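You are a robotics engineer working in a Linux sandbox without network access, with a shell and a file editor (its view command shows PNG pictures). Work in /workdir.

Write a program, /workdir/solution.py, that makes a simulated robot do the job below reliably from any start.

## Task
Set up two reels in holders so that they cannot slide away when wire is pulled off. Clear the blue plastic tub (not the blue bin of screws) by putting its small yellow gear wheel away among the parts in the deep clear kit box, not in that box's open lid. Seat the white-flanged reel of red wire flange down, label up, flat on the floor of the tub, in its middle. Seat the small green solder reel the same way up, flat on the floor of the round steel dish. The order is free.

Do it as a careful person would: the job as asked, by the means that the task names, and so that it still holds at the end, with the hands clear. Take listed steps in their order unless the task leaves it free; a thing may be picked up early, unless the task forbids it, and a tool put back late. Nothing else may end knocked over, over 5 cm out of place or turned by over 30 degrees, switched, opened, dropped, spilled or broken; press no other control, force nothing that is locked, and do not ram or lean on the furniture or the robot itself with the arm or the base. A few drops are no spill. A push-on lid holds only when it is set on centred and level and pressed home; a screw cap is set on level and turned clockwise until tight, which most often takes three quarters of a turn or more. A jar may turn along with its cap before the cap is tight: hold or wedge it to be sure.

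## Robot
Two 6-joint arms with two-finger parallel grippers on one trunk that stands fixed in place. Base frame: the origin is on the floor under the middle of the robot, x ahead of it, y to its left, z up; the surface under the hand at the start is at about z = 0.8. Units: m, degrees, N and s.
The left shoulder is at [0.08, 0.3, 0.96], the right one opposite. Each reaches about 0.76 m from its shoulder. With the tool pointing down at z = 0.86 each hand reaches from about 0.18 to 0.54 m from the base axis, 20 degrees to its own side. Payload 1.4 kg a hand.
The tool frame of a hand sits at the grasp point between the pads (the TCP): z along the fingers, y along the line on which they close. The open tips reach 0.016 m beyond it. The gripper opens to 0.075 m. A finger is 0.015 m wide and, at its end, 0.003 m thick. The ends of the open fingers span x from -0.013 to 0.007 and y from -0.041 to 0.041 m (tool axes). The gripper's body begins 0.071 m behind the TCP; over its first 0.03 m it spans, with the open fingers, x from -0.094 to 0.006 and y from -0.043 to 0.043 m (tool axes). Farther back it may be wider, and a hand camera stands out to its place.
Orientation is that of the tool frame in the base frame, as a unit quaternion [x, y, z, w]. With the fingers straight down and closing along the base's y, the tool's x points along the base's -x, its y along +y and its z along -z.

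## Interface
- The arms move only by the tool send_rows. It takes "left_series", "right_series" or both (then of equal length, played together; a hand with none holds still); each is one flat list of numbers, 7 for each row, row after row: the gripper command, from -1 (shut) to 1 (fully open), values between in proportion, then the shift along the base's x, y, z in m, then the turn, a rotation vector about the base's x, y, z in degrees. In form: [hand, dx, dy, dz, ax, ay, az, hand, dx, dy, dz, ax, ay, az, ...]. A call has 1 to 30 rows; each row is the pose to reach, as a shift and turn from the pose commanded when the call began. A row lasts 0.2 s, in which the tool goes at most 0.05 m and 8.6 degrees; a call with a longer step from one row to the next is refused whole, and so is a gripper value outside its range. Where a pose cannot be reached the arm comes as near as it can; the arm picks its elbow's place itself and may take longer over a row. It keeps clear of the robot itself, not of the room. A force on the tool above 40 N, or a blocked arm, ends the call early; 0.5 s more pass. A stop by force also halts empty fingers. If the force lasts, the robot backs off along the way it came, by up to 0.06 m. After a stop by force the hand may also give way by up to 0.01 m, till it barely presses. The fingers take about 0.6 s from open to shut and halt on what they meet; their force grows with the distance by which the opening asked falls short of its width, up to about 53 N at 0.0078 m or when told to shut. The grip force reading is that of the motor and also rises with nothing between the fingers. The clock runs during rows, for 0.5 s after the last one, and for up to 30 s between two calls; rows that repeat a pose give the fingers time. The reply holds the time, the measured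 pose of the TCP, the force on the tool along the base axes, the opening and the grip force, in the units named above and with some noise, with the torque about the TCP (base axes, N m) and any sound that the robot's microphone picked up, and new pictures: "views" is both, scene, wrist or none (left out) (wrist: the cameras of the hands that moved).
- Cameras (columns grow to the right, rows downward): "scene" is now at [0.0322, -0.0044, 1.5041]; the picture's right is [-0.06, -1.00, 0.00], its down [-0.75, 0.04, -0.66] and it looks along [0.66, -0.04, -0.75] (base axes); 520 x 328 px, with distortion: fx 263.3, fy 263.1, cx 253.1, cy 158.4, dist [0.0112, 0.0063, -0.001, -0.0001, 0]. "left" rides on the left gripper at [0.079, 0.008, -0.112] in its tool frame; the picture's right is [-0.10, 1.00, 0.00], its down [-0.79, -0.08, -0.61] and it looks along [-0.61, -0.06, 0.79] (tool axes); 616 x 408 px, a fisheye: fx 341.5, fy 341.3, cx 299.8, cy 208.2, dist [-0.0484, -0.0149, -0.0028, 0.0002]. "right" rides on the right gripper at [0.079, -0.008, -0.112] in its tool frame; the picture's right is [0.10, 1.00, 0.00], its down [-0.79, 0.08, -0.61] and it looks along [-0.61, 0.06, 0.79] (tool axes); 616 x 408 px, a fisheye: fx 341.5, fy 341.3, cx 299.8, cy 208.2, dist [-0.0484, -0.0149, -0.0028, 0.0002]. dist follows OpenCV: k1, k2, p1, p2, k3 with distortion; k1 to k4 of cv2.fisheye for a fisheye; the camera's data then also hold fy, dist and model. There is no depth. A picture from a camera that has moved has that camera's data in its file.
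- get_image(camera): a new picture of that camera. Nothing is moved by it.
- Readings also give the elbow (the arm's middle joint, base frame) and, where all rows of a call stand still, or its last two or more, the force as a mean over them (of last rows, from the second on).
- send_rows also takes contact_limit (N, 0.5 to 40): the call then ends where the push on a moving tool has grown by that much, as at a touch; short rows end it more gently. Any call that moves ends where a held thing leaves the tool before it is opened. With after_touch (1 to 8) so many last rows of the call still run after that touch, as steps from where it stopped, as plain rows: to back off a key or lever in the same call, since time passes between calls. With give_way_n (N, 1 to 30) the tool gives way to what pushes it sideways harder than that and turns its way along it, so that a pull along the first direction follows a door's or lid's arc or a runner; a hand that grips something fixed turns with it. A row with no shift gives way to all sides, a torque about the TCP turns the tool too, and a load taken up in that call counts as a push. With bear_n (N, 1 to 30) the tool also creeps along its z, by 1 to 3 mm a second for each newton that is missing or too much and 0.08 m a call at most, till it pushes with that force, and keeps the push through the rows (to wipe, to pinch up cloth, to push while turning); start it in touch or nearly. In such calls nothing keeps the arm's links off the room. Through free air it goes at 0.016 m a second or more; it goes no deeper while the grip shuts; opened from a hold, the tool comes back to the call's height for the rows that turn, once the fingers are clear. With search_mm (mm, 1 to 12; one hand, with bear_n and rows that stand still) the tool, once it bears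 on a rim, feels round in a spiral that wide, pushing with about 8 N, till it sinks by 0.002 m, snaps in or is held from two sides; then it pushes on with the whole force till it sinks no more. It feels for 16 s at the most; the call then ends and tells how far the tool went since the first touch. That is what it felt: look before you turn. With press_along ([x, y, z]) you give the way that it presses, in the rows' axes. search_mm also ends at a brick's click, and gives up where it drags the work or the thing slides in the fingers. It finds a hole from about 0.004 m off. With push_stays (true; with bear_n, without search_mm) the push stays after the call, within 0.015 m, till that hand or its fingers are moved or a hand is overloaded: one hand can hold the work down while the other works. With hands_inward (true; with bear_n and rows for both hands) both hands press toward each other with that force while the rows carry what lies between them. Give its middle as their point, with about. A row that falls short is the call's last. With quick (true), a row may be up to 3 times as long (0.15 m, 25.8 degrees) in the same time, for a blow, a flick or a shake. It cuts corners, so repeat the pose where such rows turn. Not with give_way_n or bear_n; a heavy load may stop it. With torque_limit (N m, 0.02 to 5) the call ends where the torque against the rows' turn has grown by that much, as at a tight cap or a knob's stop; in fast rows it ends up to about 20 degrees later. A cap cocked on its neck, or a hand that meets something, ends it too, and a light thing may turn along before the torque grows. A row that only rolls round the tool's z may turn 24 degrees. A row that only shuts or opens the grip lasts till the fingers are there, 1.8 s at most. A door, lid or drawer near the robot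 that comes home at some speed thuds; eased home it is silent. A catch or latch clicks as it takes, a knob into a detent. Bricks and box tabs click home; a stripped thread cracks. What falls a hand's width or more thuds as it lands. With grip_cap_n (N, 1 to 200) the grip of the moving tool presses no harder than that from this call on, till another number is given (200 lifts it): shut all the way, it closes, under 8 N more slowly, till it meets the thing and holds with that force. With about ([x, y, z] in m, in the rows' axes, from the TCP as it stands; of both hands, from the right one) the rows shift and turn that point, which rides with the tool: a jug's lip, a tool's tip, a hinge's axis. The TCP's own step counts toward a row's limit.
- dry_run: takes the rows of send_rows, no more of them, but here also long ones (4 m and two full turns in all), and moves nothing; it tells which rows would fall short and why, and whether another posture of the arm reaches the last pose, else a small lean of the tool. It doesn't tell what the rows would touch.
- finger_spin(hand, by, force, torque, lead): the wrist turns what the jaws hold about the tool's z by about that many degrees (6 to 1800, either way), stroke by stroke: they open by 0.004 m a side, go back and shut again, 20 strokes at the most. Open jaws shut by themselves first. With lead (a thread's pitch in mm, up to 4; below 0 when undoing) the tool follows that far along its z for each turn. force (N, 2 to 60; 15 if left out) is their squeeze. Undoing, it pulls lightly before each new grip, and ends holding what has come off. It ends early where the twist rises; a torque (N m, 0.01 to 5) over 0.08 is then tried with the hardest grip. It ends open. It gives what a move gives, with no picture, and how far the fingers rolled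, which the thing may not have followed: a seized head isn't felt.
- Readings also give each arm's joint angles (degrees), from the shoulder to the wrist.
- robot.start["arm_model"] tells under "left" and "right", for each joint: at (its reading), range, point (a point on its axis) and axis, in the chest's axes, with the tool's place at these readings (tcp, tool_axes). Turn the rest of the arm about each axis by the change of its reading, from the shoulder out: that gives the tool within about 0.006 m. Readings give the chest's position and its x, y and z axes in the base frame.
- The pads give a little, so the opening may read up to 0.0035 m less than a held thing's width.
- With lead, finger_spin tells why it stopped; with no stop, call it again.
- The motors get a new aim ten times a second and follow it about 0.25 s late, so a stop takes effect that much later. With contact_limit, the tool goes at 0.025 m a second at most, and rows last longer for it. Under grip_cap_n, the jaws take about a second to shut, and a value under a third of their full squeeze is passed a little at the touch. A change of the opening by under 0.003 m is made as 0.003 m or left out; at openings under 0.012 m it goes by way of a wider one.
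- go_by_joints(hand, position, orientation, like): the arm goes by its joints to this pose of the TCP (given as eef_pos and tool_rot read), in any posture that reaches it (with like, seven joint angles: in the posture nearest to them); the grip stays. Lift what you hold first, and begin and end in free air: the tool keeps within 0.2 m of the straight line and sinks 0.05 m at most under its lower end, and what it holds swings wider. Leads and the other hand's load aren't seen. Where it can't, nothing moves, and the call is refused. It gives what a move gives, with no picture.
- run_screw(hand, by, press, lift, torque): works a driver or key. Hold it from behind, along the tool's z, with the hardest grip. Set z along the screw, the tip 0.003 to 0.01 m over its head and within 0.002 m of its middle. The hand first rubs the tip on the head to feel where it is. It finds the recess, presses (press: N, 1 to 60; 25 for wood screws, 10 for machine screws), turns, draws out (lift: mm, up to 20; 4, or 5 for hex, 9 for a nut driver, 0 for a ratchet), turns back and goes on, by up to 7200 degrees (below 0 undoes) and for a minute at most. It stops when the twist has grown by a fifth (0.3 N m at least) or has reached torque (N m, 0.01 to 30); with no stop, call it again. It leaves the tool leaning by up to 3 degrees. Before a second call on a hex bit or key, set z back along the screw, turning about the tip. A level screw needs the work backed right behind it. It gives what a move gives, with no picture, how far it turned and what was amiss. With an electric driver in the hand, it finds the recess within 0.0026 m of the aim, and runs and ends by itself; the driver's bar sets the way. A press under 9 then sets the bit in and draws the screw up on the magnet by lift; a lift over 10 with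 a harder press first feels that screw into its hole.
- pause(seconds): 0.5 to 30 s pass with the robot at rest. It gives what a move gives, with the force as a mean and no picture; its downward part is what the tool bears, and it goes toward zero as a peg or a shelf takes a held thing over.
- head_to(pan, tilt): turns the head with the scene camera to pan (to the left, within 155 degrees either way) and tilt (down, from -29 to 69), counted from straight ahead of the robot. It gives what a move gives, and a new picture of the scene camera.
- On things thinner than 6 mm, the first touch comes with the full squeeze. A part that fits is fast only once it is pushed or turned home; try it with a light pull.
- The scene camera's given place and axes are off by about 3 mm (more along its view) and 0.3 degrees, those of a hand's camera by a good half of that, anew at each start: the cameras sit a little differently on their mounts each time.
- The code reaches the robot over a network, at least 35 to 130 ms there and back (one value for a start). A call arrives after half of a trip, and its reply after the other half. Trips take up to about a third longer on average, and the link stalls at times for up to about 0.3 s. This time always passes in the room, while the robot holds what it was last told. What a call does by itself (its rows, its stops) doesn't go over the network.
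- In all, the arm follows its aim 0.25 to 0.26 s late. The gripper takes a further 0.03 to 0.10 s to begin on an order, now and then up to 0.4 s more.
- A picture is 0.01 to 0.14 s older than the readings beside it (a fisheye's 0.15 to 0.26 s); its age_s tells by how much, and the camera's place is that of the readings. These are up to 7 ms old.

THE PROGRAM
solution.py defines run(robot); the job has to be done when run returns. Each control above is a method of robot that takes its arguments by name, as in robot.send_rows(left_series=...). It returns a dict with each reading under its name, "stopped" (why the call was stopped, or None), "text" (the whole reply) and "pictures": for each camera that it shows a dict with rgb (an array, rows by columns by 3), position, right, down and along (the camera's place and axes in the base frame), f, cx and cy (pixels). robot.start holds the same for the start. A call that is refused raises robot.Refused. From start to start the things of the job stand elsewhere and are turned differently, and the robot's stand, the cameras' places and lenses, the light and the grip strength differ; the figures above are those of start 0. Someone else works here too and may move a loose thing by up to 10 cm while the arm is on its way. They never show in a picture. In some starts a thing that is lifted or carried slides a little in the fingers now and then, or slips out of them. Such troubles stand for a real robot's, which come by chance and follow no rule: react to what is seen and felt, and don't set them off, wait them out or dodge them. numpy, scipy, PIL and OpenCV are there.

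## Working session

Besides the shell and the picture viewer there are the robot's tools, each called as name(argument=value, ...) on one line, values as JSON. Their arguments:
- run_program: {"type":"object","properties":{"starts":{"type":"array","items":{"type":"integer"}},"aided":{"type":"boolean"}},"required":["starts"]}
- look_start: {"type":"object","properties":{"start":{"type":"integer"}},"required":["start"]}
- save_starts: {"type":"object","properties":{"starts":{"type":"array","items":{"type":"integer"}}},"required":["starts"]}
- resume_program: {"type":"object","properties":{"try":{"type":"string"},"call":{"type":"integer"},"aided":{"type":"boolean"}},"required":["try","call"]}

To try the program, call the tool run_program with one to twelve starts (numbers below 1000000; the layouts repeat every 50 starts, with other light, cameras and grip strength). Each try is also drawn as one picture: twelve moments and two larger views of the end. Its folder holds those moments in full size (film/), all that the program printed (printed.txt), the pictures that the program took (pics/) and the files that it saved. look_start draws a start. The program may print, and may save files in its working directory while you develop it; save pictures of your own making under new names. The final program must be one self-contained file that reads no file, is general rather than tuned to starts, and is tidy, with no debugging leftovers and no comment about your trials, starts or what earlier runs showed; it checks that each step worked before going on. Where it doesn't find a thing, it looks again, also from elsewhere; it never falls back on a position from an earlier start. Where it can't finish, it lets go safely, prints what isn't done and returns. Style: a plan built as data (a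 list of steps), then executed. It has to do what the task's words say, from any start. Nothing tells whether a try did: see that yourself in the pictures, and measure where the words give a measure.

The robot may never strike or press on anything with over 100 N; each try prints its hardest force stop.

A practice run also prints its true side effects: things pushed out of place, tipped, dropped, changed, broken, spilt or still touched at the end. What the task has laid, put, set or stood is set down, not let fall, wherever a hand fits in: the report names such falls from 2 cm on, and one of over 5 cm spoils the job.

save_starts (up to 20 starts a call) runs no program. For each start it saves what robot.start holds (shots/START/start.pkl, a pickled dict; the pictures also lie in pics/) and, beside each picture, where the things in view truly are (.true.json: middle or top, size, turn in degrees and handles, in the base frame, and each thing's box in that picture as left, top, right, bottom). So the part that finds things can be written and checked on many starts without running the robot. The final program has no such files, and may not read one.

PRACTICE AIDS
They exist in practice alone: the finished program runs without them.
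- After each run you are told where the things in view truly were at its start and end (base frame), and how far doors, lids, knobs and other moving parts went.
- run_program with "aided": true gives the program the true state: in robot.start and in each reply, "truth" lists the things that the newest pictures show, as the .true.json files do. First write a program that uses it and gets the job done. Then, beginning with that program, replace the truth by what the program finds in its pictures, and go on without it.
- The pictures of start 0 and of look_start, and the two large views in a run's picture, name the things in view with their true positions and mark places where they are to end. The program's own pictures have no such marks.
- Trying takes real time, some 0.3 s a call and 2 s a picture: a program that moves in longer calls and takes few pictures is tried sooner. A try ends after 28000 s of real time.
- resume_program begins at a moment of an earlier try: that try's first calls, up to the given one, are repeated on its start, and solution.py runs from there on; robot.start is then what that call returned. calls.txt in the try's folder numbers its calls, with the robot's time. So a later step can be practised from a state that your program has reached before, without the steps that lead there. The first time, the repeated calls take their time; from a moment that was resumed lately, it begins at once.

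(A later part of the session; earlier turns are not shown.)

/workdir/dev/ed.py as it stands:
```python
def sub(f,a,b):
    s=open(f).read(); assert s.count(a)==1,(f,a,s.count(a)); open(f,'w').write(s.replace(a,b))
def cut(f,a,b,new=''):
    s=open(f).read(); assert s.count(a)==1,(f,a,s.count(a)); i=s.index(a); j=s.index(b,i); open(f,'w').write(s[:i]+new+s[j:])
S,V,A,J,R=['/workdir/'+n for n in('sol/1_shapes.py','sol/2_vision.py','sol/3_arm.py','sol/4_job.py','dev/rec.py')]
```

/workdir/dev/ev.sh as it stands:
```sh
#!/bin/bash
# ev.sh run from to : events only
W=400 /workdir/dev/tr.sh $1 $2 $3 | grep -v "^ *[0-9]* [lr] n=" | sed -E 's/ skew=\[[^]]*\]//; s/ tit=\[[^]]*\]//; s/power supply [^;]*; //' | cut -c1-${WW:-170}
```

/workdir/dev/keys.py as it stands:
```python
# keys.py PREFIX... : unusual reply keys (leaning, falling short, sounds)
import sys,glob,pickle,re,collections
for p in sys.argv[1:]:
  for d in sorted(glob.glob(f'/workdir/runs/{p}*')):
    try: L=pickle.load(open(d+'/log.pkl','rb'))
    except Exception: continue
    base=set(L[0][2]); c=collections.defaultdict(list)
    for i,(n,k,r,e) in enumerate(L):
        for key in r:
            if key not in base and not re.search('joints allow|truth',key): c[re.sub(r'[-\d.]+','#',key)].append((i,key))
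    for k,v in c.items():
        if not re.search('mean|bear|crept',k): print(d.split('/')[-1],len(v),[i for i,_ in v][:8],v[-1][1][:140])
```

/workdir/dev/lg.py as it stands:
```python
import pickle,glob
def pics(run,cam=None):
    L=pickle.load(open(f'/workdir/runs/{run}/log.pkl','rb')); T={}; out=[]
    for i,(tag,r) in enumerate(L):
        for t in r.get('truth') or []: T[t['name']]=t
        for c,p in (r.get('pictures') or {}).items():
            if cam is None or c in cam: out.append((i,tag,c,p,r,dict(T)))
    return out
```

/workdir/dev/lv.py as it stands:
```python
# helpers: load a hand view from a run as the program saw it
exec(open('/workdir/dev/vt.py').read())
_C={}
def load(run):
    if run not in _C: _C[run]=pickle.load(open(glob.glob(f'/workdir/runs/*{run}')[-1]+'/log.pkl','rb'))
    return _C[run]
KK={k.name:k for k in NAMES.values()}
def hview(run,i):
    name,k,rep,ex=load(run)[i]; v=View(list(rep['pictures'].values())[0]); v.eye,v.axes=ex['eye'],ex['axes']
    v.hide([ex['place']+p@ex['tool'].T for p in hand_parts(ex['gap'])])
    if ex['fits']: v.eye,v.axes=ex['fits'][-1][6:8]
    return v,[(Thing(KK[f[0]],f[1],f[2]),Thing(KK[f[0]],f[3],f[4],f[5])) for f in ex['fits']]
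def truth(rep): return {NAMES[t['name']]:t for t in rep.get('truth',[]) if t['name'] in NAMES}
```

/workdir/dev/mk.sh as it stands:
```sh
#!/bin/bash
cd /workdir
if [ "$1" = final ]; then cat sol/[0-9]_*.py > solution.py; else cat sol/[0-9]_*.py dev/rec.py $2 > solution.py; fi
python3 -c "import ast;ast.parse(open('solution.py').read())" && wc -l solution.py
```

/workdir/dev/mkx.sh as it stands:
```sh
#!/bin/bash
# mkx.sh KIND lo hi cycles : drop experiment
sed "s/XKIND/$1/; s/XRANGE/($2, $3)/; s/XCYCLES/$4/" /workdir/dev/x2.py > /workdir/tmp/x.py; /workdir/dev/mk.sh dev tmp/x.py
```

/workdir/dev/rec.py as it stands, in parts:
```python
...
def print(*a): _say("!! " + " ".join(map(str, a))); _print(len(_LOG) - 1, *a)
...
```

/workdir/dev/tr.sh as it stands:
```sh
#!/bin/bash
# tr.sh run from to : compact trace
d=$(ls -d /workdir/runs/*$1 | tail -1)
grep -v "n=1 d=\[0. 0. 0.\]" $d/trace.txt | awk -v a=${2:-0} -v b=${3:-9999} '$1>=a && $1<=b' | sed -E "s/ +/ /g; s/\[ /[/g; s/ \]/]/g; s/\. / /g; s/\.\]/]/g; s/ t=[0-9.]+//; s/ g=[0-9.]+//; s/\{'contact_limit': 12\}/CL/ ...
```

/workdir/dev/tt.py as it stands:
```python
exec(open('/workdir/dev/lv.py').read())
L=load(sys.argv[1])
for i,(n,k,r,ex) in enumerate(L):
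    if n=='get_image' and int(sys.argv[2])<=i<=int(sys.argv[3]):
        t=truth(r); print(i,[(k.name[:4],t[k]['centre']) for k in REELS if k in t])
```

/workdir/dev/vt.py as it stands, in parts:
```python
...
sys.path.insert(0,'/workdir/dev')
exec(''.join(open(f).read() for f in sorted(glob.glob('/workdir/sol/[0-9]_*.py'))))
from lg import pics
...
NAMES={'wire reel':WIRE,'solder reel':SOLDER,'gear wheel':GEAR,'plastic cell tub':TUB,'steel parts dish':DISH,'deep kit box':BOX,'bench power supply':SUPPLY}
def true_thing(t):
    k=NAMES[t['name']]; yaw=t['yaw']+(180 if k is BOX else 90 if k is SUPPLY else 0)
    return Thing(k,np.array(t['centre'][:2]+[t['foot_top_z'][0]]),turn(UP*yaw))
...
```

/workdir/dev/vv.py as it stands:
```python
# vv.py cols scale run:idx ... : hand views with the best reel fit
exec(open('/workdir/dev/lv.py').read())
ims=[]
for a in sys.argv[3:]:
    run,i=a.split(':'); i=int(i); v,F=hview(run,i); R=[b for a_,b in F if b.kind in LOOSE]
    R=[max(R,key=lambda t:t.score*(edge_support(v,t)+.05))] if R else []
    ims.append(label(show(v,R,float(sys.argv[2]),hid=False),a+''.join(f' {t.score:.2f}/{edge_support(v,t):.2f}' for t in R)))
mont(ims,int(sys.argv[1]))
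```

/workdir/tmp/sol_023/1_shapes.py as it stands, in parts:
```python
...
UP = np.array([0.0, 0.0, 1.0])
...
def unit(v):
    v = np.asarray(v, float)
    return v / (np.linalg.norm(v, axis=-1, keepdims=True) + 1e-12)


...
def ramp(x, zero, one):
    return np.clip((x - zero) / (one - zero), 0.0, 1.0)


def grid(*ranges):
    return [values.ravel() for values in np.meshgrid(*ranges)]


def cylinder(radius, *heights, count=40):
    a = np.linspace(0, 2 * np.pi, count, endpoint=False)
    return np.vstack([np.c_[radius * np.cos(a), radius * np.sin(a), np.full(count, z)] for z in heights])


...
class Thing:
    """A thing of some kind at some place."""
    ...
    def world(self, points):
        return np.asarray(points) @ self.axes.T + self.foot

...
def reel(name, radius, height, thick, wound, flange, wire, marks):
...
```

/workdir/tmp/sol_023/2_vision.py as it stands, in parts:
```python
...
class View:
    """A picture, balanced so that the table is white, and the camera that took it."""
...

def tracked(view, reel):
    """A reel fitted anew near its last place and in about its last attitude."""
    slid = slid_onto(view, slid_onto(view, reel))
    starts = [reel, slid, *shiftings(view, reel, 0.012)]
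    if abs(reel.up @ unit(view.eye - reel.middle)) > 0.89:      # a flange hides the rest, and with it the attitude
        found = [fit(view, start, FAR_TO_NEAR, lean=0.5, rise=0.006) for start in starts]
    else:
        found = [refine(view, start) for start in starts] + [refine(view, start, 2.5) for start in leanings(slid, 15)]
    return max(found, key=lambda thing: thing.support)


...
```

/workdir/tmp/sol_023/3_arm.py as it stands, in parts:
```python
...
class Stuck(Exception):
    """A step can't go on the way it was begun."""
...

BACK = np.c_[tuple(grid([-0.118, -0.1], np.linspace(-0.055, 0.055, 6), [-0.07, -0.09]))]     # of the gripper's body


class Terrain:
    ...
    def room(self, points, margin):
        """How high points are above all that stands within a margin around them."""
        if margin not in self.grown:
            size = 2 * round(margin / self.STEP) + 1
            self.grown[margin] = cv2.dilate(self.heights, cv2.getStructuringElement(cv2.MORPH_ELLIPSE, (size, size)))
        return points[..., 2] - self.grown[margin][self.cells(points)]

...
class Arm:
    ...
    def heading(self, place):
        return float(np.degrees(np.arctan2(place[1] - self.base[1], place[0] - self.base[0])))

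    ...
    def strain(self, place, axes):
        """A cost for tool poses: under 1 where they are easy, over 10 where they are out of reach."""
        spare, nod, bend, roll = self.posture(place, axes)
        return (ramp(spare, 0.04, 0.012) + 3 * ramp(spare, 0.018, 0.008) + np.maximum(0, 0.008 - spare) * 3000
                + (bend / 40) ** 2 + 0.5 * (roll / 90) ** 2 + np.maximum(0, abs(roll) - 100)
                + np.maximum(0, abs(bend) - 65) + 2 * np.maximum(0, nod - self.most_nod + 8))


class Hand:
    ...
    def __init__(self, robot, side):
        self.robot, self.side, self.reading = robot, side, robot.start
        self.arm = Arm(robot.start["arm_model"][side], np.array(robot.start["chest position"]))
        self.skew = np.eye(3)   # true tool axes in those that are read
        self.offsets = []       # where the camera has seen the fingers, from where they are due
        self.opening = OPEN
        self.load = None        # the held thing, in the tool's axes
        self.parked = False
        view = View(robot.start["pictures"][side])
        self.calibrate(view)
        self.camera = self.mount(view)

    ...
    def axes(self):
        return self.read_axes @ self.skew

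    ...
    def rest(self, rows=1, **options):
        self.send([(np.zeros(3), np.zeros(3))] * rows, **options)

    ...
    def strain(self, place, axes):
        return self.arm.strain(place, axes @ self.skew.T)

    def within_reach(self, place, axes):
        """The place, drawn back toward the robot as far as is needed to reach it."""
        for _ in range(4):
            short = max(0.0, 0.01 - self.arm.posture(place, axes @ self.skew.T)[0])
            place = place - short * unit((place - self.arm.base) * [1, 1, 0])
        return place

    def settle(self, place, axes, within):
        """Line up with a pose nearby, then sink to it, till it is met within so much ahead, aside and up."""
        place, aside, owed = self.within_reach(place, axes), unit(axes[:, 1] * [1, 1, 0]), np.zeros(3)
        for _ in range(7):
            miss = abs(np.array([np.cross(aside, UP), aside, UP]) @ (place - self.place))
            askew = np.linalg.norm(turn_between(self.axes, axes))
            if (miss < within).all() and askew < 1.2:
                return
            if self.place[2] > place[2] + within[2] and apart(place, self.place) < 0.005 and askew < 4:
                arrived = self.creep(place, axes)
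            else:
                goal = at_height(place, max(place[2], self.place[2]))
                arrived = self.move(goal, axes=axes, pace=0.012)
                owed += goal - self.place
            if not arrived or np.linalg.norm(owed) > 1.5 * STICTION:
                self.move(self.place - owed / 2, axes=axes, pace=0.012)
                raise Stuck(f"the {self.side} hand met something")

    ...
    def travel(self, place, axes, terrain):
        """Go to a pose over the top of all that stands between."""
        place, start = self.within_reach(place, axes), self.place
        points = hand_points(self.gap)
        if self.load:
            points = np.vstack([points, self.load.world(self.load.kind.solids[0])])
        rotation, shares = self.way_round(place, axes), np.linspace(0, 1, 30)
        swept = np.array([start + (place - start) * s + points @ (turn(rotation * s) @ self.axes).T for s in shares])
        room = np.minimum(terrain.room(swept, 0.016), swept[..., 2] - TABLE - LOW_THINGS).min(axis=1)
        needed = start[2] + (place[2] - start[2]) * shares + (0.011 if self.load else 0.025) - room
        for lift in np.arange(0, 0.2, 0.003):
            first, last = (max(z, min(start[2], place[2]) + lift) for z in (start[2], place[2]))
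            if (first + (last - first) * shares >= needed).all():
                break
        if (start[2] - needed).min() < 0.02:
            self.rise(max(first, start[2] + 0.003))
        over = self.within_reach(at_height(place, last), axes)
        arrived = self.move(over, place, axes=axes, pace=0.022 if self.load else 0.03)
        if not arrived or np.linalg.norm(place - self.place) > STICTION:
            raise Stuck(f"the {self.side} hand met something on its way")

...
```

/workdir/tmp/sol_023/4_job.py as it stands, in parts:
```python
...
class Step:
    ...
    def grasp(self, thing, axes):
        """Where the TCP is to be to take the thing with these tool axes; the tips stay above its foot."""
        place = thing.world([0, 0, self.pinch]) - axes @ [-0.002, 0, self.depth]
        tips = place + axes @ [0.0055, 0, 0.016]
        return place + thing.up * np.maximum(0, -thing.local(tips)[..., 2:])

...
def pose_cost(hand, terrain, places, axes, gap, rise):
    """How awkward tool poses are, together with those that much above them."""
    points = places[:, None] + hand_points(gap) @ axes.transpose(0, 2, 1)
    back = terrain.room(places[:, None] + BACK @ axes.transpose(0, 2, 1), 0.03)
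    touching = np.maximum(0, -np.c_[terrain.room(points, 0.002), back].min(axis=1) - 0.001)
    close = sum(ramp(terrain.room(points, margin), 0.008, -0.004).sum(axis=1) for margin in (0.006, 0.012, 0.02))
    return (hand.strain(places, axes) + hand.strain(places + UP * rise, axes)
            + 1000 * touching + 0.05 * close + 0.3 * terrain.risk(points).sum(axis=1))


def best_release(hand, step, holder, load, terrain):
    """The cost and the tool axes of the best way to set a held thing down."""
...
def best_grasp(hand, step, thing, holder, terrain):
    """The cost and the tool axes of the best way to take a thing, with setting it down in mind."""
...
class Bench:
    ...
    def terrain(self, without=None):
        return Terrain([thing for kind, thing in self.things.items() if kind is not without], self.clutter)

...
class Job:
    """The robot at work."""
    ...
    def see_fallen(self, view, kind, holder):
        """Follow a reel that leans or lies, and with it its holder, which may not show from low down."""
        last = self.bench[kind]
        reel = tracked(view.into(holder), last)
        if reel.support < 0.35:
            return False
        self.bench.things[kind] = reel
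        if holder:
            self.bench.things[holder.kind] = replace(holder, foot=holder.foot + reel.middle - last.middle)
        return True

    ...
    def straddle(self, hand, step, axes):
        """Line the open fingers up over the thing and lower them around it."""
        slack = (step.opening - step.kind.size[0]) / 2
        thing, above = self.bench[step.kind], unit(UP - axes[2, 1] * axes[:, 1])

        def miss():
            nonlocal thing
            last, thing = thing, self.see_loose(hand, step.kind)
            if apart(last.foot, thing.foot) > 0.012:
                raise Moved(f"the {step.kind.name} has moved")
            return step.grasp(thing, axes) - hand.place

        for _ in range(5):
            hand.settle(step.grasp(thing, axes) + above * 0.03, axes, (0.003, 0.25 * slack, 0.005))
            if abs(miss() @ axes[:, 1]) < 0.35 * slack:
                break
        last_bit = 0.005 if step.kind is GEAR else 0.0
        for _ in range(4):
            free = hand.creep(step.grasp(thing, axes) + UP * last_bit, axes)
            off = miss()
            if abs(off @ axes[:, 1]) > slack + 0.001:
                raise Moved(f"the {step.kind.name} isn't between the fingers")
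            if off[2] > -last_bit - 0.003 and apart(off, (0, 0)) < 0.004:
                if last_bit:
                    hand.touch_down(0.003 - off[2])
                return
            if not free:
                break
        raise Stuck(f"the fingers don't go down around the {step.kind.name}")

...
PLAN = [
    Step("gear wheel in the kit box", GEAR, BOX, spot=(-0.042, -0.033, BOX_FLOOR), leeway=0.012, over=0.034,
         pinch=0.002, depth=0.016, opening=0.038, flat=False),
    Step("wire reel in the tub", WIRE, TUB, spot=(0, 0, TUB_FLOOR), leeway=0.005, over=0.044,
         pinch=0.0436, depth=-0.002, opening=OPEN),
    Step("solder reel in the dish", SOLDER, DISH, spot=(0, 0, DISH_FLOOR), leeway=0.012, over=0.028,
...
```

```bash
cd /workdir && sed -i "s/'joints allow|truth'/'joints allow|truth|taken|stops so far'/" dev/keys.py; dev/ev.sh 024_start21 112 246 | grep -v "left cost" | cut -c1-170; python3 dev/tt.py 024_start21 112 246 | cut -c1-44 | uniq -f1
```

```text
112 !! wire reel in the tub, try 1: the wire reel slipped out of the fingers
120 SURVEY kit box [757.7 -83.1 814.1] 0.70; tub [536.9 -76 803.6] 0.88; dish [577 195 800] 0.46; solder reel [424.5 67.9 800] 0.68; gear wheel [722.5 -91.1 852.1] 0.84
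120 == search
120 == peek
123 == search
123 == peek
127 see tub s=0.95/0.68 at=[533.5 -70.5 799] moved=[-3.5 5.5 -4.6]
127 == set_right
127 == inspect
127 == peek
131 fallen True s=0.98/0.65 mid=[533.3 -83.3 841.1] moved=[-7.7 -18.8 11.4] up=[-26.4 96.5 0.3]
133 INSPECT mid=[533.3 -83.3 841.1] up=[-26.4 96.5 0.3]
133 best_grasp right cost=45.1 head=-40 tilt=37 roll=-139
133 best_grasp right cost=45.9 head=-40 tilt=37 roll=-139
133 best_grasp right cost=14.0 head=96 tilt=36 roll=-12
133 == approach
133 best_grasp right cost=14.0 head=96 tilt=36 roll=-12
138 fallen True s=0.99/0.71 mid=[536.8 -77.2 837.3] moved=[3.5 6.1 -3.8] up=[26.2 -96 10]
138 best_grasp right cost=13.5 head=96 tilt=35 roll=-13
138 == straddle
145 fallen True s=0.00/0.64 mid=[535 -76.2 839] moved=[-1.8 1 1.7] up=[25.8 -96.1 9.5]
149 fallen True s=0.00/0.63 mid=[534.6 -75 839.3] moved=[-0.5 1.2 0.3] up=[25.7 -96.2 9.1]
158 fallen False s=0.00/0.63 mid=[534.6 -75 839.3] moved=[0 0 0] up=[25.7 -96.2 9.1]
158 see tub s=0.99/0.75 at=[532.2 -75 805.7] moved=[5.2 6 -2.9]
158 !! wire reel in the tub, try 2: the wire reel doesn't show in the right hand's camera
172 SURVEY kit box [758.9 -82.6 814.1] 0.71; tub [534.4 -75.8 805.7] 0.88; dish [577 195 800] 0.45; wire reel [534.4 -55.3 834.4] 0.79; solder reel [424.5 68 800] 0.68; g
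172 == search
172 == peek
175 see tub s=0.59/0.24 at=[534 -83.9 800] moved=[-0.4 -8.1 -5.7]
175 == set_right
175 == inspect
175 == peek
180 fallen True s=0.95/0.71 mid=[533.9 -84 838.9] moved=[1.6 -19.4 -2.4] up=[-23.1 97.3 0.1]
182 INSPECT mid=[533.9 -84 838.9] up=[-23.1 97.3 0.1]
182 best_grasp right cost=35.6 head=-44 tilt=36 roll=-142
182 best_grasp right cost=36.2 head=-44 tilt=36 roll=-142
182 best_grasp right cost=20.2 head=93 tilt=41 roll=-13
182 == approach
182 best_grasp right cost=20.2 head=93 tilt=41 roll=-13
187 fallen True s=0.97/0.60 mid=[532.7 -78.6 836] moved=[-1.2 5.4 -3] up=[21 -97.2 10.3]
187 best_grasp right cost=18.0 head=88 tilt=35 roll=-18
187 == straddle
196 fallen True s=0.00/0.45 mid=[533.8 -75.5 838.5] moved=[1.1 3.1 2.5] up=[20.7 -97.3 9.9]
200 fallen True s=0.00/0.52 mid=[533.4 -74.9 838.7] moved=[-0.4 0.6 0.2] up=[20.3 -97.5 9.5]
209 fallen False s=0.00/0.52 mid=[533.4 -74.9 838.7] moved=[0 0 0] up=[20.3 -97.5 9.5]
209 see tub s=0.95/0.74 at=[531.8 -70.6 803.7] moved=[-3.3 23.6 6.4]
209 !! wire reel in the tub, try 3: the wire reel doesn't show in the right hand's camera
230 SURVEY kit box [758.3 -82.8 814.1] 0.71; tub [540.4 -77.6 803.7] 0.86; dish [577 195 800] 0.44; solder reel [424.4 67.9 800] 0.68; gear wheel [721.7 -90.9 852.1] 0.85
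230 == search
230 == peek
233 == search
233 == peek
237 see tub s=0.95/0.71 at=[540.3 -75.5 798.9] moved=[-0.1 2.1 -4.8]
237 == set_right
237 == inspect
237 == peek
243 fallen True s=0.93/0.69 mid=[535.4 -84.6 840.2] moved=[-5.5 -9.5 4.9] up=[-22.2 97.5 0.1]
245 INSPECT mid=[535.4 -84.6 840.2] up=[-22.2 97.5 0.1]
245 best_grasp right cost=44.4 head=-40 tilt=39 roll=-136
245 best_grasp right cost=45.2 head=-40 tilt=39 roll=-136
245 best_grasp right cost=25.7 head=90 tilt=36 roll=-15
245 == approach
245 best_grasp right cost=25.7 head=90 tilt=36 roll=-15
245 !! wire reel in the tub, try 4: no hand can get at the wire reel
123 [('wire', [0.534, -0.078, 0.839]), ('sol
175 [('wire', [0.534, -0.077, 0.838]), ('sol
233 [('wire', [0.535, -0.079, 0.838]), ('sol
```

```bash
cd /workdir && W=170 dev/tr.sh 024_start21 139 159; python3 dev/vv.py 3 0.85 024_start21:131 024_start21:138 024_start21:145 024_start21:149 024_start21:158 024_start21:209
```

```text
139 r n=3 d=[0.4 16.4 0] w=[-0.7 -1.6 1.2] err=[-0.7 1.5 2.6] at=[538.5 -97.4 900.8] F=[4.1 -0.4 0.3] gap=74.9 
140 r n=1 d=[0.1 -0.3 -6] w=[-0.6 0.2 -0.5] err=[-0.3 1.1 -4.8] at=[538.3 -96.6 890] F=[9.4 2.1 0.9] gap=74.9 
141 r n=1 d=[0.5 -1.2 -10] w=[-0.2 -0.2 -0.2] err=[-0.4 0.2 -0.8] at=[538.4 -97.6 879.2] F=[11.4 1.4 2] gap=74.9 
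142 r n=1 d=[0.5 -0.9 -10] w=[-0 0 0] err=[-1.5 0.4 -2] at=[537.4 -98.1 867.2] F=[-2.4 -1.2 -1.3] gap=74.9 
143 r n=2 d=[1.8 -0.8 0] w=[-0 -0.4 0] err=[-0 0.6 3.4] at=[539.2 -98.3 870.6] F=[-2.5 -1 -0.8] gap=74.9 
145 fallen True s=0.00/0.64 mid=[535 -76.2 839] moved=[-1.8 1 1.7] up=[25.8 -96.1 9.5]
146 r n=2 d=[-1.8 0.4 0] w=[-0.1 0.2 -0.2] err=[1.4 -0.4 0.6] at=[538.8 -98.3 871.3] F=[-3.2 -1.3 -1.4] gap=74.9 
147 r n=2 d=[-1.4 0.4 0] w=[0.1 0.1 -0.1] err=[0 -0 -2.5] at=[537.4 -97.9 868.8] F=[13.5 2.1 0.2] gap=74.9 
149 fallen True s=0.00/0.63 mid=[534.6 -75 839.3] moved=[-0.5 1.2 0.3] up=[25.7 -96.2 9.1]
150 r n=1 d=[0.6 0.5 -6] w=[0.1 -0 0.1] err=[0.8 -0.4 2.6] at=[538.7 -97.9 865.2] F=[10.1 1.2 0.9] gap=74.9 
151 r n=1 d=[0 0.6 -6] w=[0 0.3 0.2] err=[-0.3 -0.6 5.8] at=[538.4 -97.9 865] F=[-8.3 -1 -1.2] gap=74.9 
152 r n=1 d=[0.2 0.6 -6] w=[-0 0.3 0] err=[1.3 0.6 3.7] at=[539.9 -96.7 862.7] F=[-6 -1.7 1.1] gap=74.9 
153 r n=1 d=[-0.5 -0 -6.1] w=[-0 0.6 -0] err=[1.3 -0.4 2.3] at=[540.7 -97.1 858.9] F=[-2.2 -0.6 0.9] gap=74.9 
154 r n=1 d=[-0.8 0.4 -6.1] w=[-0 0.6 -0] err=[-0.9 -0.7 -1.7] at=[539 -97.4 851.1] F=[-1.1 -0.6 1.4] gap=74.9 
155 r n=1 d=[1.1 1.2 -9.9] w=[0.1 0 -0] err=[1.5 -0.2 2.1] at=[541.6 -96.4 843.3] F=[-2.4 -1.6 1.9] gap=74.9 
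156 r n=1 d=[-0.5 0.6 -4.8] w=[0.1 0.2 -0.1] err=[1 -0.2 0.2] at=[542.1 -96 838.7] F=[0.8 -0.1 2.6] gap=74.9 
158 fallen False s=0.00/0.63 mid=[534.6 -75 839.3] moved=[0 0 0] up=[25.7 -96.2 9.1]
158 see tub s=0.99/0.75 at=[532.2 -75 805.7] moved=[5.2 6 -2.9] skew=[-3.2 3.1 2.4] tit=[-21.1 3.1 9.5]
158 !! wire reel in the tub, try 2: the wire reel doesn't show in the right hand's camera
159 r n=1 d=[-0.4 -0.2 6] w=[0 0 0] err=[-0.4 0.2 -5.8] at=[540.9 -96 838.1] F=[-1.1 -0.6 -0.3] gap=74.9 
```

View /workdir/tmp/m.png

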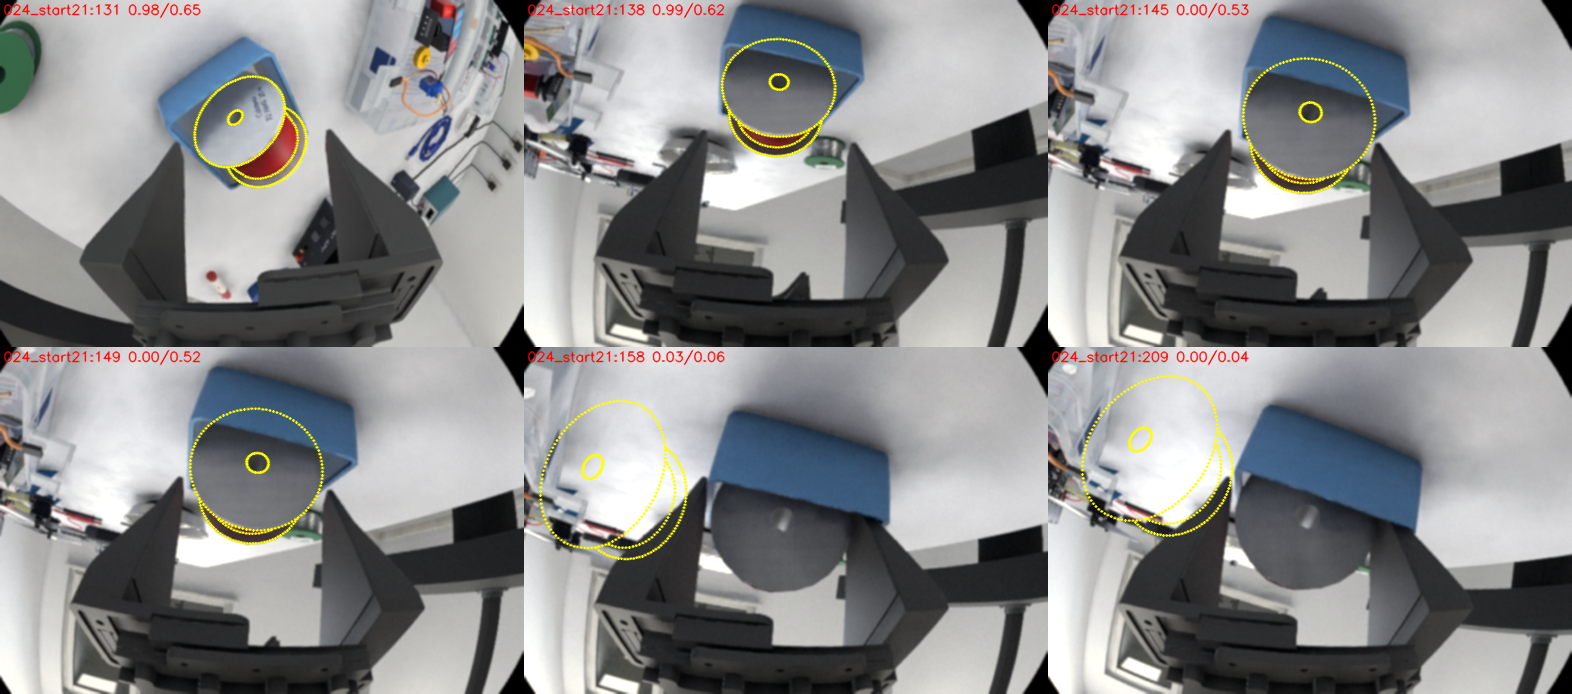

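```bash
cd /workdir && dev/ev.sh 024_start29 150 216 | grep -v "left cost" | cut -c1-150 | grep -v SURVEY; dev/ev.sh 024_start29 384 389 | cut -c1-150; python3 dev/vv.py 3 0.85 024_start29:169 024_start29:214 024_start29:388
```

```text
154 fallen True s=0.00/0.64 mid=[436.6 -151.4 823] moved=[1.7 0.1 -0.2] up=[-99.4 10.4 1.5]
159 fallen True s=0.00/0.67 mid=[436.7 -152 822.8] moved=[0.2 -0.6 -0.2] up=[-99.4 10.6 1.3]
162 fallen True s=0.00/0.52 mid=[435.9 -153.2 823.1] moved=[-0.8 -1.2 0.3] up=[-99.4 10.6 1.1]
169 fallen False s=0.00/0.52 mid=[435.9 -153.2 823.1] moved=[0 0 0] up=[-99.4 10.6 1.1]
169 !! wire reel in the tub, try 2: the wire reel doesn't show in the right hand's camera
184 == search
184 == peek
187 == set_right
187 == inspect
187 == peek
191 fallen True s=0.98/0.71 mid=[434.9 -154.6 824.2] moved=[1.6 -1.3 -6.5] up=[-99.4 10.6 2.6]
193 INSPECT mid=[434.9 -154.6 824.2] up=[-99.4 10.6 2.6]
193 best_grasp right cost=6.4 head=-3 tilt=49 roll=5
193 best_grasp right cost=7.1 head=-1 tilt=39 roll=7
193 best_grasp right cost=106.0 head=119 tilt=94 roll=-91
193 == approach
193 best_grasp right cost=6.4 head=-3 tilt=49 roll=5
199 fallen True s=0.99/0.70 mid=[437 -156.9 821.6] moved=[2.1 -2.3 -2.7] up=[-99.4 11.1 2.5]
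199 best_grasp right cost=5.3 head=-3 tilt=49 roll=6
199 == straddle
208 fallen True s=0.00/0.41 mid=[434 -156 822.2] moved=[-3 0.9 0.7] up=[-99.3 11.1 2.5]
214 fallen False s=0.00/0.41 mid=[434 -156 822.2] moved=[0 0 0] up=[-99.3 11.1 2.5]
214 !! wire reel in the tub, try 3: the wire reel doesn't show in the right hand's camera
384 SURVEY kit box [788.6 -141.1 785.9] 0.66; tub [543 -128.1 793.7] 0.86; dish [529 35 800] 0.37; solder reel [389.7 145.4 800] 0.68; gear wheel [747
384 !! CYCLE 0 ok
385 SURVEY kit box [788 -140.7 785.9] 0.66; tub [543.1 -128.2 793.7] 0.85; dish [529 35 800] 0.37; wire reel [389.4 -522.4 800] 0.52; solder reel [389
385 == approach
385 best_grasp left cost=1066.4 head=-68 tilt=60 roll=0
385 best_grasp right cost=1.6 head=-39 tilt=25 roll=-0
388 !! wire reel in the tub, try 1: the wire reel doesn't show in the right hand's camera
```

View /workdir/tmp/m.png

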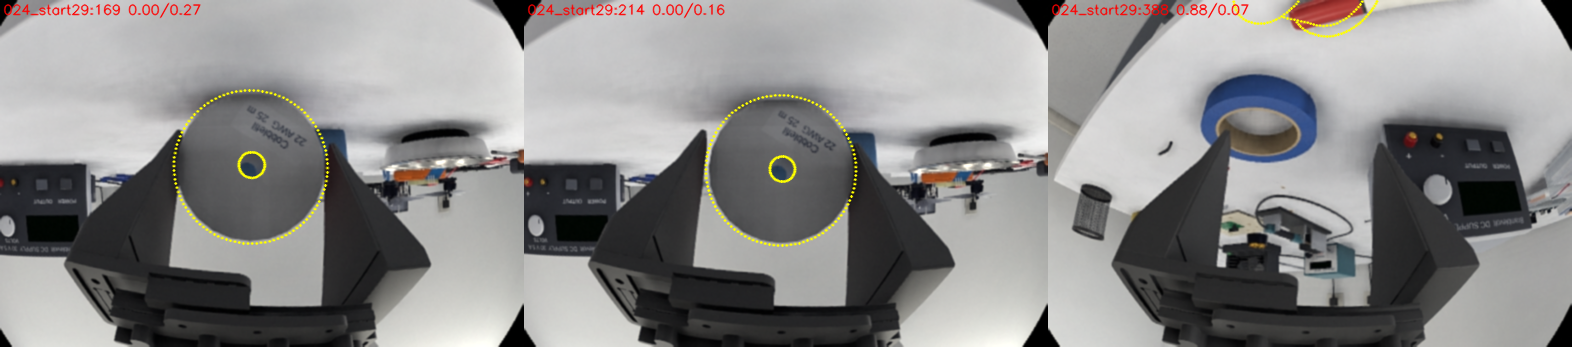

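```bash
cd /workdir && cat > /tmp/e.py <<'E'
exec(open('/workdir/dev/ed.py').read())
sub(V,'''def tracked(view, reel):''','''def head_on(view, reel):
    """Whether a reel is seen so nearly along its axis that one flange hides the rest."""
    return abs(reel.up @ unit(view.eye - reel.middle)) > 0.89


def tracked(view, reel):''')
sub(V,'''    if abs(reel.up @ unit(view.eye - reel.middle)) > 0.89:      # a flange hides the rest, and with it the attitude
''','''    if head_on(view, reel):
''')
sub(J,'''        if reel.support < 0.35:
            return False
''','''        if reel.support < 0.35:
            return head_on(view, last)      # a plain flange alone is hard to tell
''')
sub(A,'''BACK = np.c_[tuple(grid([-0.118, -0.1], np.linspace(-0.055, 0.055, 6), [-0.07, -0.09]))]     # of the gripper's body
''','''BACK = np.c_[tuple(grid([-0.118, -0.1], np.linspace(-0.055, 0.055, 6), [-0.07, -0.09]))]     # of the gripper's body
WRIST = np.vstack([cylinder(radius, -0.045, count=12) for radius in (0.03, 0.075)])          # its underside
''')
sub(A,'''        self.parked = False
        view = View(''','''        self.parked = False
        self.blocked = []       # poses from which the hand could not go on
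        view = View(''')
sub(A,'''    def within_reach(self, place, axes):''','''    def wariness(self, places, axes):
        """A cost for tool poses that are like one in which the hand has met something."""
        return sum(10 * ramp(np.linalg.norm(places - place, axis=-1), 0.1, 0.05) * ramp((axes * then).sum(axis=(1, 2)), 2.7, 3)
                   for place, then in self.blocked)

    def held_back(self, why):
        """Note that the hand can't go on from its pose; gives the trouble to raise."""
        self.blocked.append((self.place, self.axes))
        return Stuck(why)

    def within_reach(self, place, axes):''')
sub(A,'''raise Stuck(f"the {self.side} hand met something")''','''raise self.held_back(f"the {self.side} hand met something")''')
sub(A,'''raise Stuck(f"the {self.side} hand met something on its way")''','''raise self.held_back(f"the {self.side} hand met something on its way")''')
sub(J,'''raise Stuck(f"the fingers don't go down''','''raise hand.held_back(f"the fingers don't go down''')
sub(J,'''    back = terrain.room(places[:, None] + BACK @ axes.transpose(0, 2, 1), 0.03)
    touching = np.maximum(0, -np.c_[terrain.room(points, 0.002), back].min(axis=1) - 0.001)
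''','''    bulk = places[:, None] + np.hstack([BACK @ axes.transpose(0, 2, 1), (axes @ hand.arm.hinge)[:, None] + WRIST])
    touching = np.maximum(0, -np.c_[terrain.room(points, 0.002), terrain.room(bulk, 0.03)].min(axis=1) - 0.001)
''')
sub(J,'''    return (hand.strain(places, axes) + hand.strain(places + UP * rise, axes)
''','''    return (hand.strain(places, axes) + hand.strain(places + UP * rise, axes) + hand.wariness(places, axes)
''')
sub(J,'''        place = thing.world([0, 0, self.pinch]) - axes @ [-0.002, 0, self.depth]
''','''        place = thing.world([0, 0, self.pinch]) - axes @ [-0.002, 0, self.depth] + UP * 0.004 * (thing.lean > 40)
''')
E
python3 /tmp/e.py; cat dev/t_plan.py | head -40
```

```text
exec(open('/workdir/dev/vt.py').read())
class R: pass
for s in range(int(sys.argv[1]),int(sys.argv[2])):
    r=R(); r.start=pickle.load(open(f'/workdir/shots/{s}/start.pkl','rb')); j=Job(r)
    T={t['name']:t for c in('scene','left','right') for t in json.load(open(f'/workdir/shots/{s}/pics/000_{c}.true.json'))['things']}
    j.things={k:true_thing(T[n]) for n,k in NAMES.items() if n in T}
    out=f'{s:2d}';t0=time.time()
    for st in PLAN:
        if st.kind not in j.things or st.holder not in j.things: out+=' | missing'; continue
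        th,ho=j.things[st.kind],j.things[st.holder]; te=j.terrain(st.kind)
        c,A,h=min(((*best_grasp(h,st,th,ho,te),h) for h in j.hands),key=lambda o:o[0])
        p=st.grasp(th,A); load=replace(th,foot=(th.foot-p)@A,axes=A.T@th.axes); c2,B=best_release(h,st,ho,load,te)
        e=Rotation.from_matrix(A).as_euler('ZYZ',degrees=True); f=Rotation.from_matrix(B).as_euler('ZYZ',degrees=True)
        out+=f' | {h.side[0]} {c:4.1f} h{e[0]-h.arm.heading(th.foot):4.0f} t{180-e[1]:3.0f} >{c2:4.1f} h{f[0]-h.arm.heading(ho.world(st.spot)):4.0f} t{180-f[1]:3.0f} r{f[2]:3.0f}'
        j.things[st.kind]=Thing(st.kind,ho.world(st.spot))
    print(out,round(time.time()-t0,1))
```

```bash
cd /workdir && cat > dev/t_plan.py <<'E'
# t_plan.py a b [srcdir]
import sys
src=open('/workdir/dev/vt.py').read()
if len(sys.argv)>3: src=src.replace('/workdir/sol/',sys.argv[3]+'/')
exec(src)
class R: pass
for s in range(int(sys.argv[1]),int(sys.argv[2])):
    r=R(); r.start=pickle.load(open(f'/workdir/shots/{s}/start.pkl','rb')); j=Job(r); b=j.bench
    for h in j.hands: h.parked=True
    T={t['name']:t for c in('scene','left','right') for t in json.load(open(f'/workdir/shots/{s}/pics/000_{c}.true.json'))['things']}
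    b.things={k:true_thing(T[n]) for n,k in NAMES.items() if n in T}
    out=f'{s:2d}'
    for st in PLAN:
        if st.kind not in b.things or st.holder not in b.things: out+=' | missing'; continue
        th,ho=b[st.kind],b[st.holder]; te=b.terrain(st.kind)
        c,A,h=min(((*best_grasp(h,st,th,ho,te),h) for h in j.hands),key=lambda o:o[0])
        p=st.grasp(th,A); load=replace(th,foot=(th.foot-p)@A,axes=A.T@th.axes); c2,B=best_release(h,st,ho,load,te)
        e=Rotation.from_matrix(A).as_euler('ZYZ',degrees=True); f=Rotation.from_matrix(B).as_euler('ZYZ',degrees=True)
        out+=f' | {h.side[0]} {c:4.1f} h{e[0]-h.arm.heading(th.foot):4.0f} t{180-e[1]:3.0f} >{c2:4.1f} h{f[0]-h.arm.heading(ho.world(st.spot)):4.0f} t{180-f[1]:3.0f} r{f[2]:3.0f}'
        b.things[st.kind]=Thing(st.kind,ho.world(st.spot))
    print(out)
E
python3 dev/t_plan.py 0 40 > tmp/p_new.txt & python3 dev/t_plan.py 0 40 /workdir/tmp/sol_020 > tmp/p_old.txt; wait; cat tmp/p_new.txt; python3 - <<'E'
import re
for a,b in zip(open('/workdir/tmp/p_old.txt'),open('/workdir/tmp/p_new.txt')):
    f=lambda s: re.sub(r'\d+\.\d','',s).replace(' ','')
    if f(a)!=f(b): print('OLD',a,end='')
E
```

```text
 0 | r  1.4 h -15 t 15 > 3.1 h   0 t 45 r  0 | r  1.4 h   0 t 15 > 1.4 h   0 t 15 r -0 | l  0.4 h   0 t 15 > 0.3 h  10 t 15 r -0
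 1 | r  1.4 h -15 t 15 > 3.1 h   0 t 45 r  0 | r  1.4 h   0 t 15 > 1.4 h   0 t 15 r  0 | l  0.5 h  -0 t 15 > 0.4 h  15 t 15 r -0
 2 | r  1.5 h -15 t 20 > 4.1 h   0 t 55 r -0 | r  1.7 h   0 t 20 > 1.6 h   5 t 20 r  0 | l  0.6 h   0 t 20 > 0.4 h  -0 t 20 r -0
 3 | r  1.4 h -15 t 15 > 3.1 h   0 t 45 r  0 | r  1.4 h   0 t 15 > 1.4 h   0 t 15 r  0 | l  0.5 h   0 t 15 > 0.4 h  -5 t 15 r  0
 4 | r  1.4 h -10 t 15 > 3.0 h   0 t 45 r  0 | r  1.3 h   0 t 15 > 1.3 h  10 t 15 r -0 | l  0.5 h   0 t 15 > 0.4 h  15 t 15 r -0
 5 | r  1.5 h -20 t 15 > 3.5 h -10 t 50 r  0 | r  1.5 h   0 t 20 > 1.4 h  -5 t 20 r  0 | l  0.4 h   0 t 15 > 0.3 h   0 t 15 r  0
 6 | r  1.4 h -10 t 15 > 3.0 h   0 t 45 r -0 | r  1.3 h   0 t 15 > 1.3 h  10 t 15 r -0 | l  0.6 h   0 t 20 > 0.4 h -10 t 20 r  0
 7 | r  1.4 h -15 t 15 > 3.1 h   0 t 45 r  0 | r  1.4 h   0 t 15 > 1.4 h  -0 t 15 r  0 | l  0.4 h   0 t 15 > 0.3 h -10 t 15 r  0
 8 | r  1.5 h -20 t 15 > 3.5 h -10 t 50 r  0 | r  1.5 h  -0 t 20 > 1.4 h  -5 t 20 r  0 | l  0.4 h  -0 t 15 > 0.3 h   5 t 15 r  0
 9 | r  1.8 h -15 t 25 > 6.2 h   0 t 55 r  0 | r  2.0 h   0 t 30 > 1.3 h   5 t 30 r -0 | l  0.4 h   0 t 15 > 0.3 h  -5 t 15 r  0
10 | r  1.8 h -15 t 25 > 6.1 h  -0 t 55 r  0 | r  2.0 h   0 t 30 > 1.3 h   5 t 30 r  0 | l  0.5 h  -0 t 15 > 0.4 h -10 t 15 r  0
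11 | r  1.4 h -10 t 20 > 2.6 h   0 t 40 r -0 | r  1.4 h   0 t 15 > 1.4 h  15 t 15 r  0 | missing
12 | r  1.4 h -15 t 15 > 3.1 h   0 t 45 r -0 | r  1.4 h   0 t 15 > 1.4 h   0 t 15 r  0 | l  0.4 h   0 t 15 > 0.3 h   0 t 15 r  0
13 | r  1.8 h -20 t 25 > 6.1 h   0 t 55 r  0 | r  2.0 h   0 t 30 > 1.3 h   5 t 30 r -0 | missing
14 | r  1.4 h -15 t 15 > 3.1 h   0 t 45 r  0 | r  1.4 h   0 t 15 > 1.4 h   0 t 15 r  0 | l  0.5 h  -0 t 15 > 0.4 h  -0 t 15 r -0
15 | r  1.4 h -15 t 15 > 3.1 h   0 t 45 r  0 | r  1.4 h  -0 t 15 > 1.4 h   0 t 15 r -0 | l  0.4 h   0 t 15 > 0.3 h   5 t 15 r -0
16 | r  1.4 h  -5 t 15 > 4.1 h  10 t 55 r  0 | r  1.4 h   0 t 20 > 1.4 h  10 t 20 r -0 | l  1.2 h  -0 t 30 > 0.4 h  10 t 30 r  0
17 | r  1.4 h -15 t 15 > 3.1 h  -0 t 45 r  0 | r  1.4 h   0 t 15 > 1.4 h   0 t 15 r -0 | l  0.4 h   0 t 15 > 0.3 h  -5 t 15 r  0
18 | r  1.4 h -15 t 15 > 3.1 h   0 t 45 r  0 | r  1.4 h   0 t 15 > 1.4 h   0 t 15 r  0 | l  0.5 h   0 t 10 > 0.4 h  -5 t 10 r  0
19 | r  1.5 h -15 t 20 > 4.1 h   0 t 55 r  0 | r  1.7 h   0 t 20 > 1.6 h   5 t 20 r -0 | l  0.5 h   0 t 15 > 0.4 h  15 t 15 r -0
20 | r  1.4 h -15 t 15 > 3.1 h   0 t 45 r  0 | r  1.8 h  25 t 15 > 1.4 h   0 t 15 r  0 | l  0.6 h   0 t 20 > 0.4 h  -0 t 20 r -0
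21 | r  1.5 h -15 t 20 > 4.1 h   0 t 55 r  0 | r  1.7 h  -0 t 20 > 1.6 h   5 t 20 r -0 | l  0.8 h   0 t 20 > 0.6 h   0 t 20 r -0
22 | r  1.4 h  -5 t 15 > 4.1 h  10 t 55 r -0 | r  1.4 h   0 t 20 > 1.4 h  10 t 20 r  0 | l  0.6 h   0 t 20 > 0.4 h  10 t 20 r  0
23 | r  1.4 h -15 t 15 > 3.1 h   0 t 45 r  0 | r  1.4 h   0 t 15 > 1.4 h   0 t 15 r -0 | l  0.5 h   0 t 15 > 0.4 h   0 t 15 r  0
24 | r  1.4 h -15 t 15 > 3.1 h   0 t 45 r -0 | r  1.4 h   0 t 15 > 1.4 h   0 t 15 r  0 | l  0.4 h   0 t 15 > 0.3 h   0 t 15 r -0
25 | r  1.8 h -15 t 25 > 6.2 h  -0 t 55 r  0 | r  2.0 h   0 t 30 > 1.3 h   5 t 30 r  0 | l  0.4 h   0 t 15 > 0.3 h  -0 t 15 r -0
26 | r  1.4 h -15 t 15 > 3.1 h   0 t 45 r  0 | r  1.8 h  10 t 15 > 1.4 h  -0 t 15 r -0 | l  0.6 h  -0 t 20 > 0.4 h   0 t 20 r  0
27 | r  1.7 h  -5 t 25 >11.0 h  20 t 65 r  0 | r  1.8 h   0 t 25 > 1.5 h  10 t 25 r  0 | l  1.7 h   0 t 35 > 0.4 h   5 t 35 r  0
28 | r  1.4 h -15 t 15 > 3.1 h   0 t 45 r  0 | r  1.4 h   0 t 15 > 1.4 h   0 t 15 r  0 | l  0.4 h   0 t 15 > 0.3 h   0 t 15 r  0
29 | r  1.4 h  -5 t 15 > 4.1 h  10 t 55 r  0 | r  1.4 h   0 t 20 > 1.4 h  10 t 20 r -0 | l  0.9 h   0 t 25 > 0.5 h   5 t 25 r -0
30 | r  1.5 h -15 t 20 > 4.1 h   0 t 55 r -0 | r  1.7 h   0 t 20 > 1.6 h   5 t 20 r -0 | l  1.2 h  -0 t 30 > 0.5 h   5 t 30 r -0
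31 | r  1.4 h -15 t 15 > 3.1 h   0 t 45 r  0 | r  1.4 h   0 t 15 > 1.4 h  -0 t 15 r -0 | l  0.5 h   0 t 15 > 0.4 h -10 t 15 r  0
32 | r  1.5 h -15 t 20 > 4.2 h   0 t 55 r -0 | r  1.7 h   0 t 20 > 1.6 h   5 t 20 r  0 | l  0.4 h   0 t 15 > 0.3 h  -0 t 15 r  0
33 | r  1.4 h -10 t 15 > 2.4 h -10 t 35 r  0 | r  1.3 h   0 t 15 > 1.3 h   5 t 15 r  0 | l  0.4 h  -0 t 15 > 0.3 h  -5 t 15 r -0
34 | r  1.8 h -20 t 25 > 6.1 h   0 t 55 r  0 | r  2.0 h   0 t 30 > 1.3 h   5 t 30 r  0 | l  0.4 h   0 t 15 > 0.3 h   0 t 15 r -0
35 | r  1.4 h  -5 t 15 > 4.1 h  10 t 55 r  0 | r  1.4 h   0 t 20 > 1.4 h  10 t 20 r  0 | l  0.4 h   0 t 15 > 0.3 h  10 t 15 r  0
36 | r  1.4 h -10 t 15 > 2.4 h -10 t 35 r  0 | r  1.3 h  -5 t 15 > 1.3 h   5 t 15 r  0 | missing
37 | r  1.4 h -15 t 15 > 3.1 h   0 t 45 r -0 | r  1.4 h   0 t 15 > 1.4 h  -0 t 15 r -0 | l  0.4 h   0 t 15 > 0.3 h   0 t 15 r  0
38 | r  1.8 h -20 t 25 > 6.1 h  -0 t 55 r  0 | r  2.0 h   0 t 30 > 1.3 h   5 t 30 r  0 | l  0.5 h   0 t 15 > 0.4 h   0 t 15 r -0
39 | r  1.4 h -10 t 15 > 3.0 h   0 t 45 r  0 | r  1.3 h  -0 t 15 > 1.3 h  10 t 15 r -0 | l  0.5 h   0 t 15 > 0.4 h  10 t 15 r  0
OLD 18 | r  1.4 h -15 t 15 > 3.1 h   0 t 45 r  0 | r  1.4 h   0 t 15 > 1.4 h   0 t 15 r  0 | l  0.5 h   0 t 15 > 0.4 h -15 t 15 r  0
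```

```bash
cd /workdir && dev/mkx.sh WIRE 0.015 0.07 3
```

```text
1672 solution.py
```

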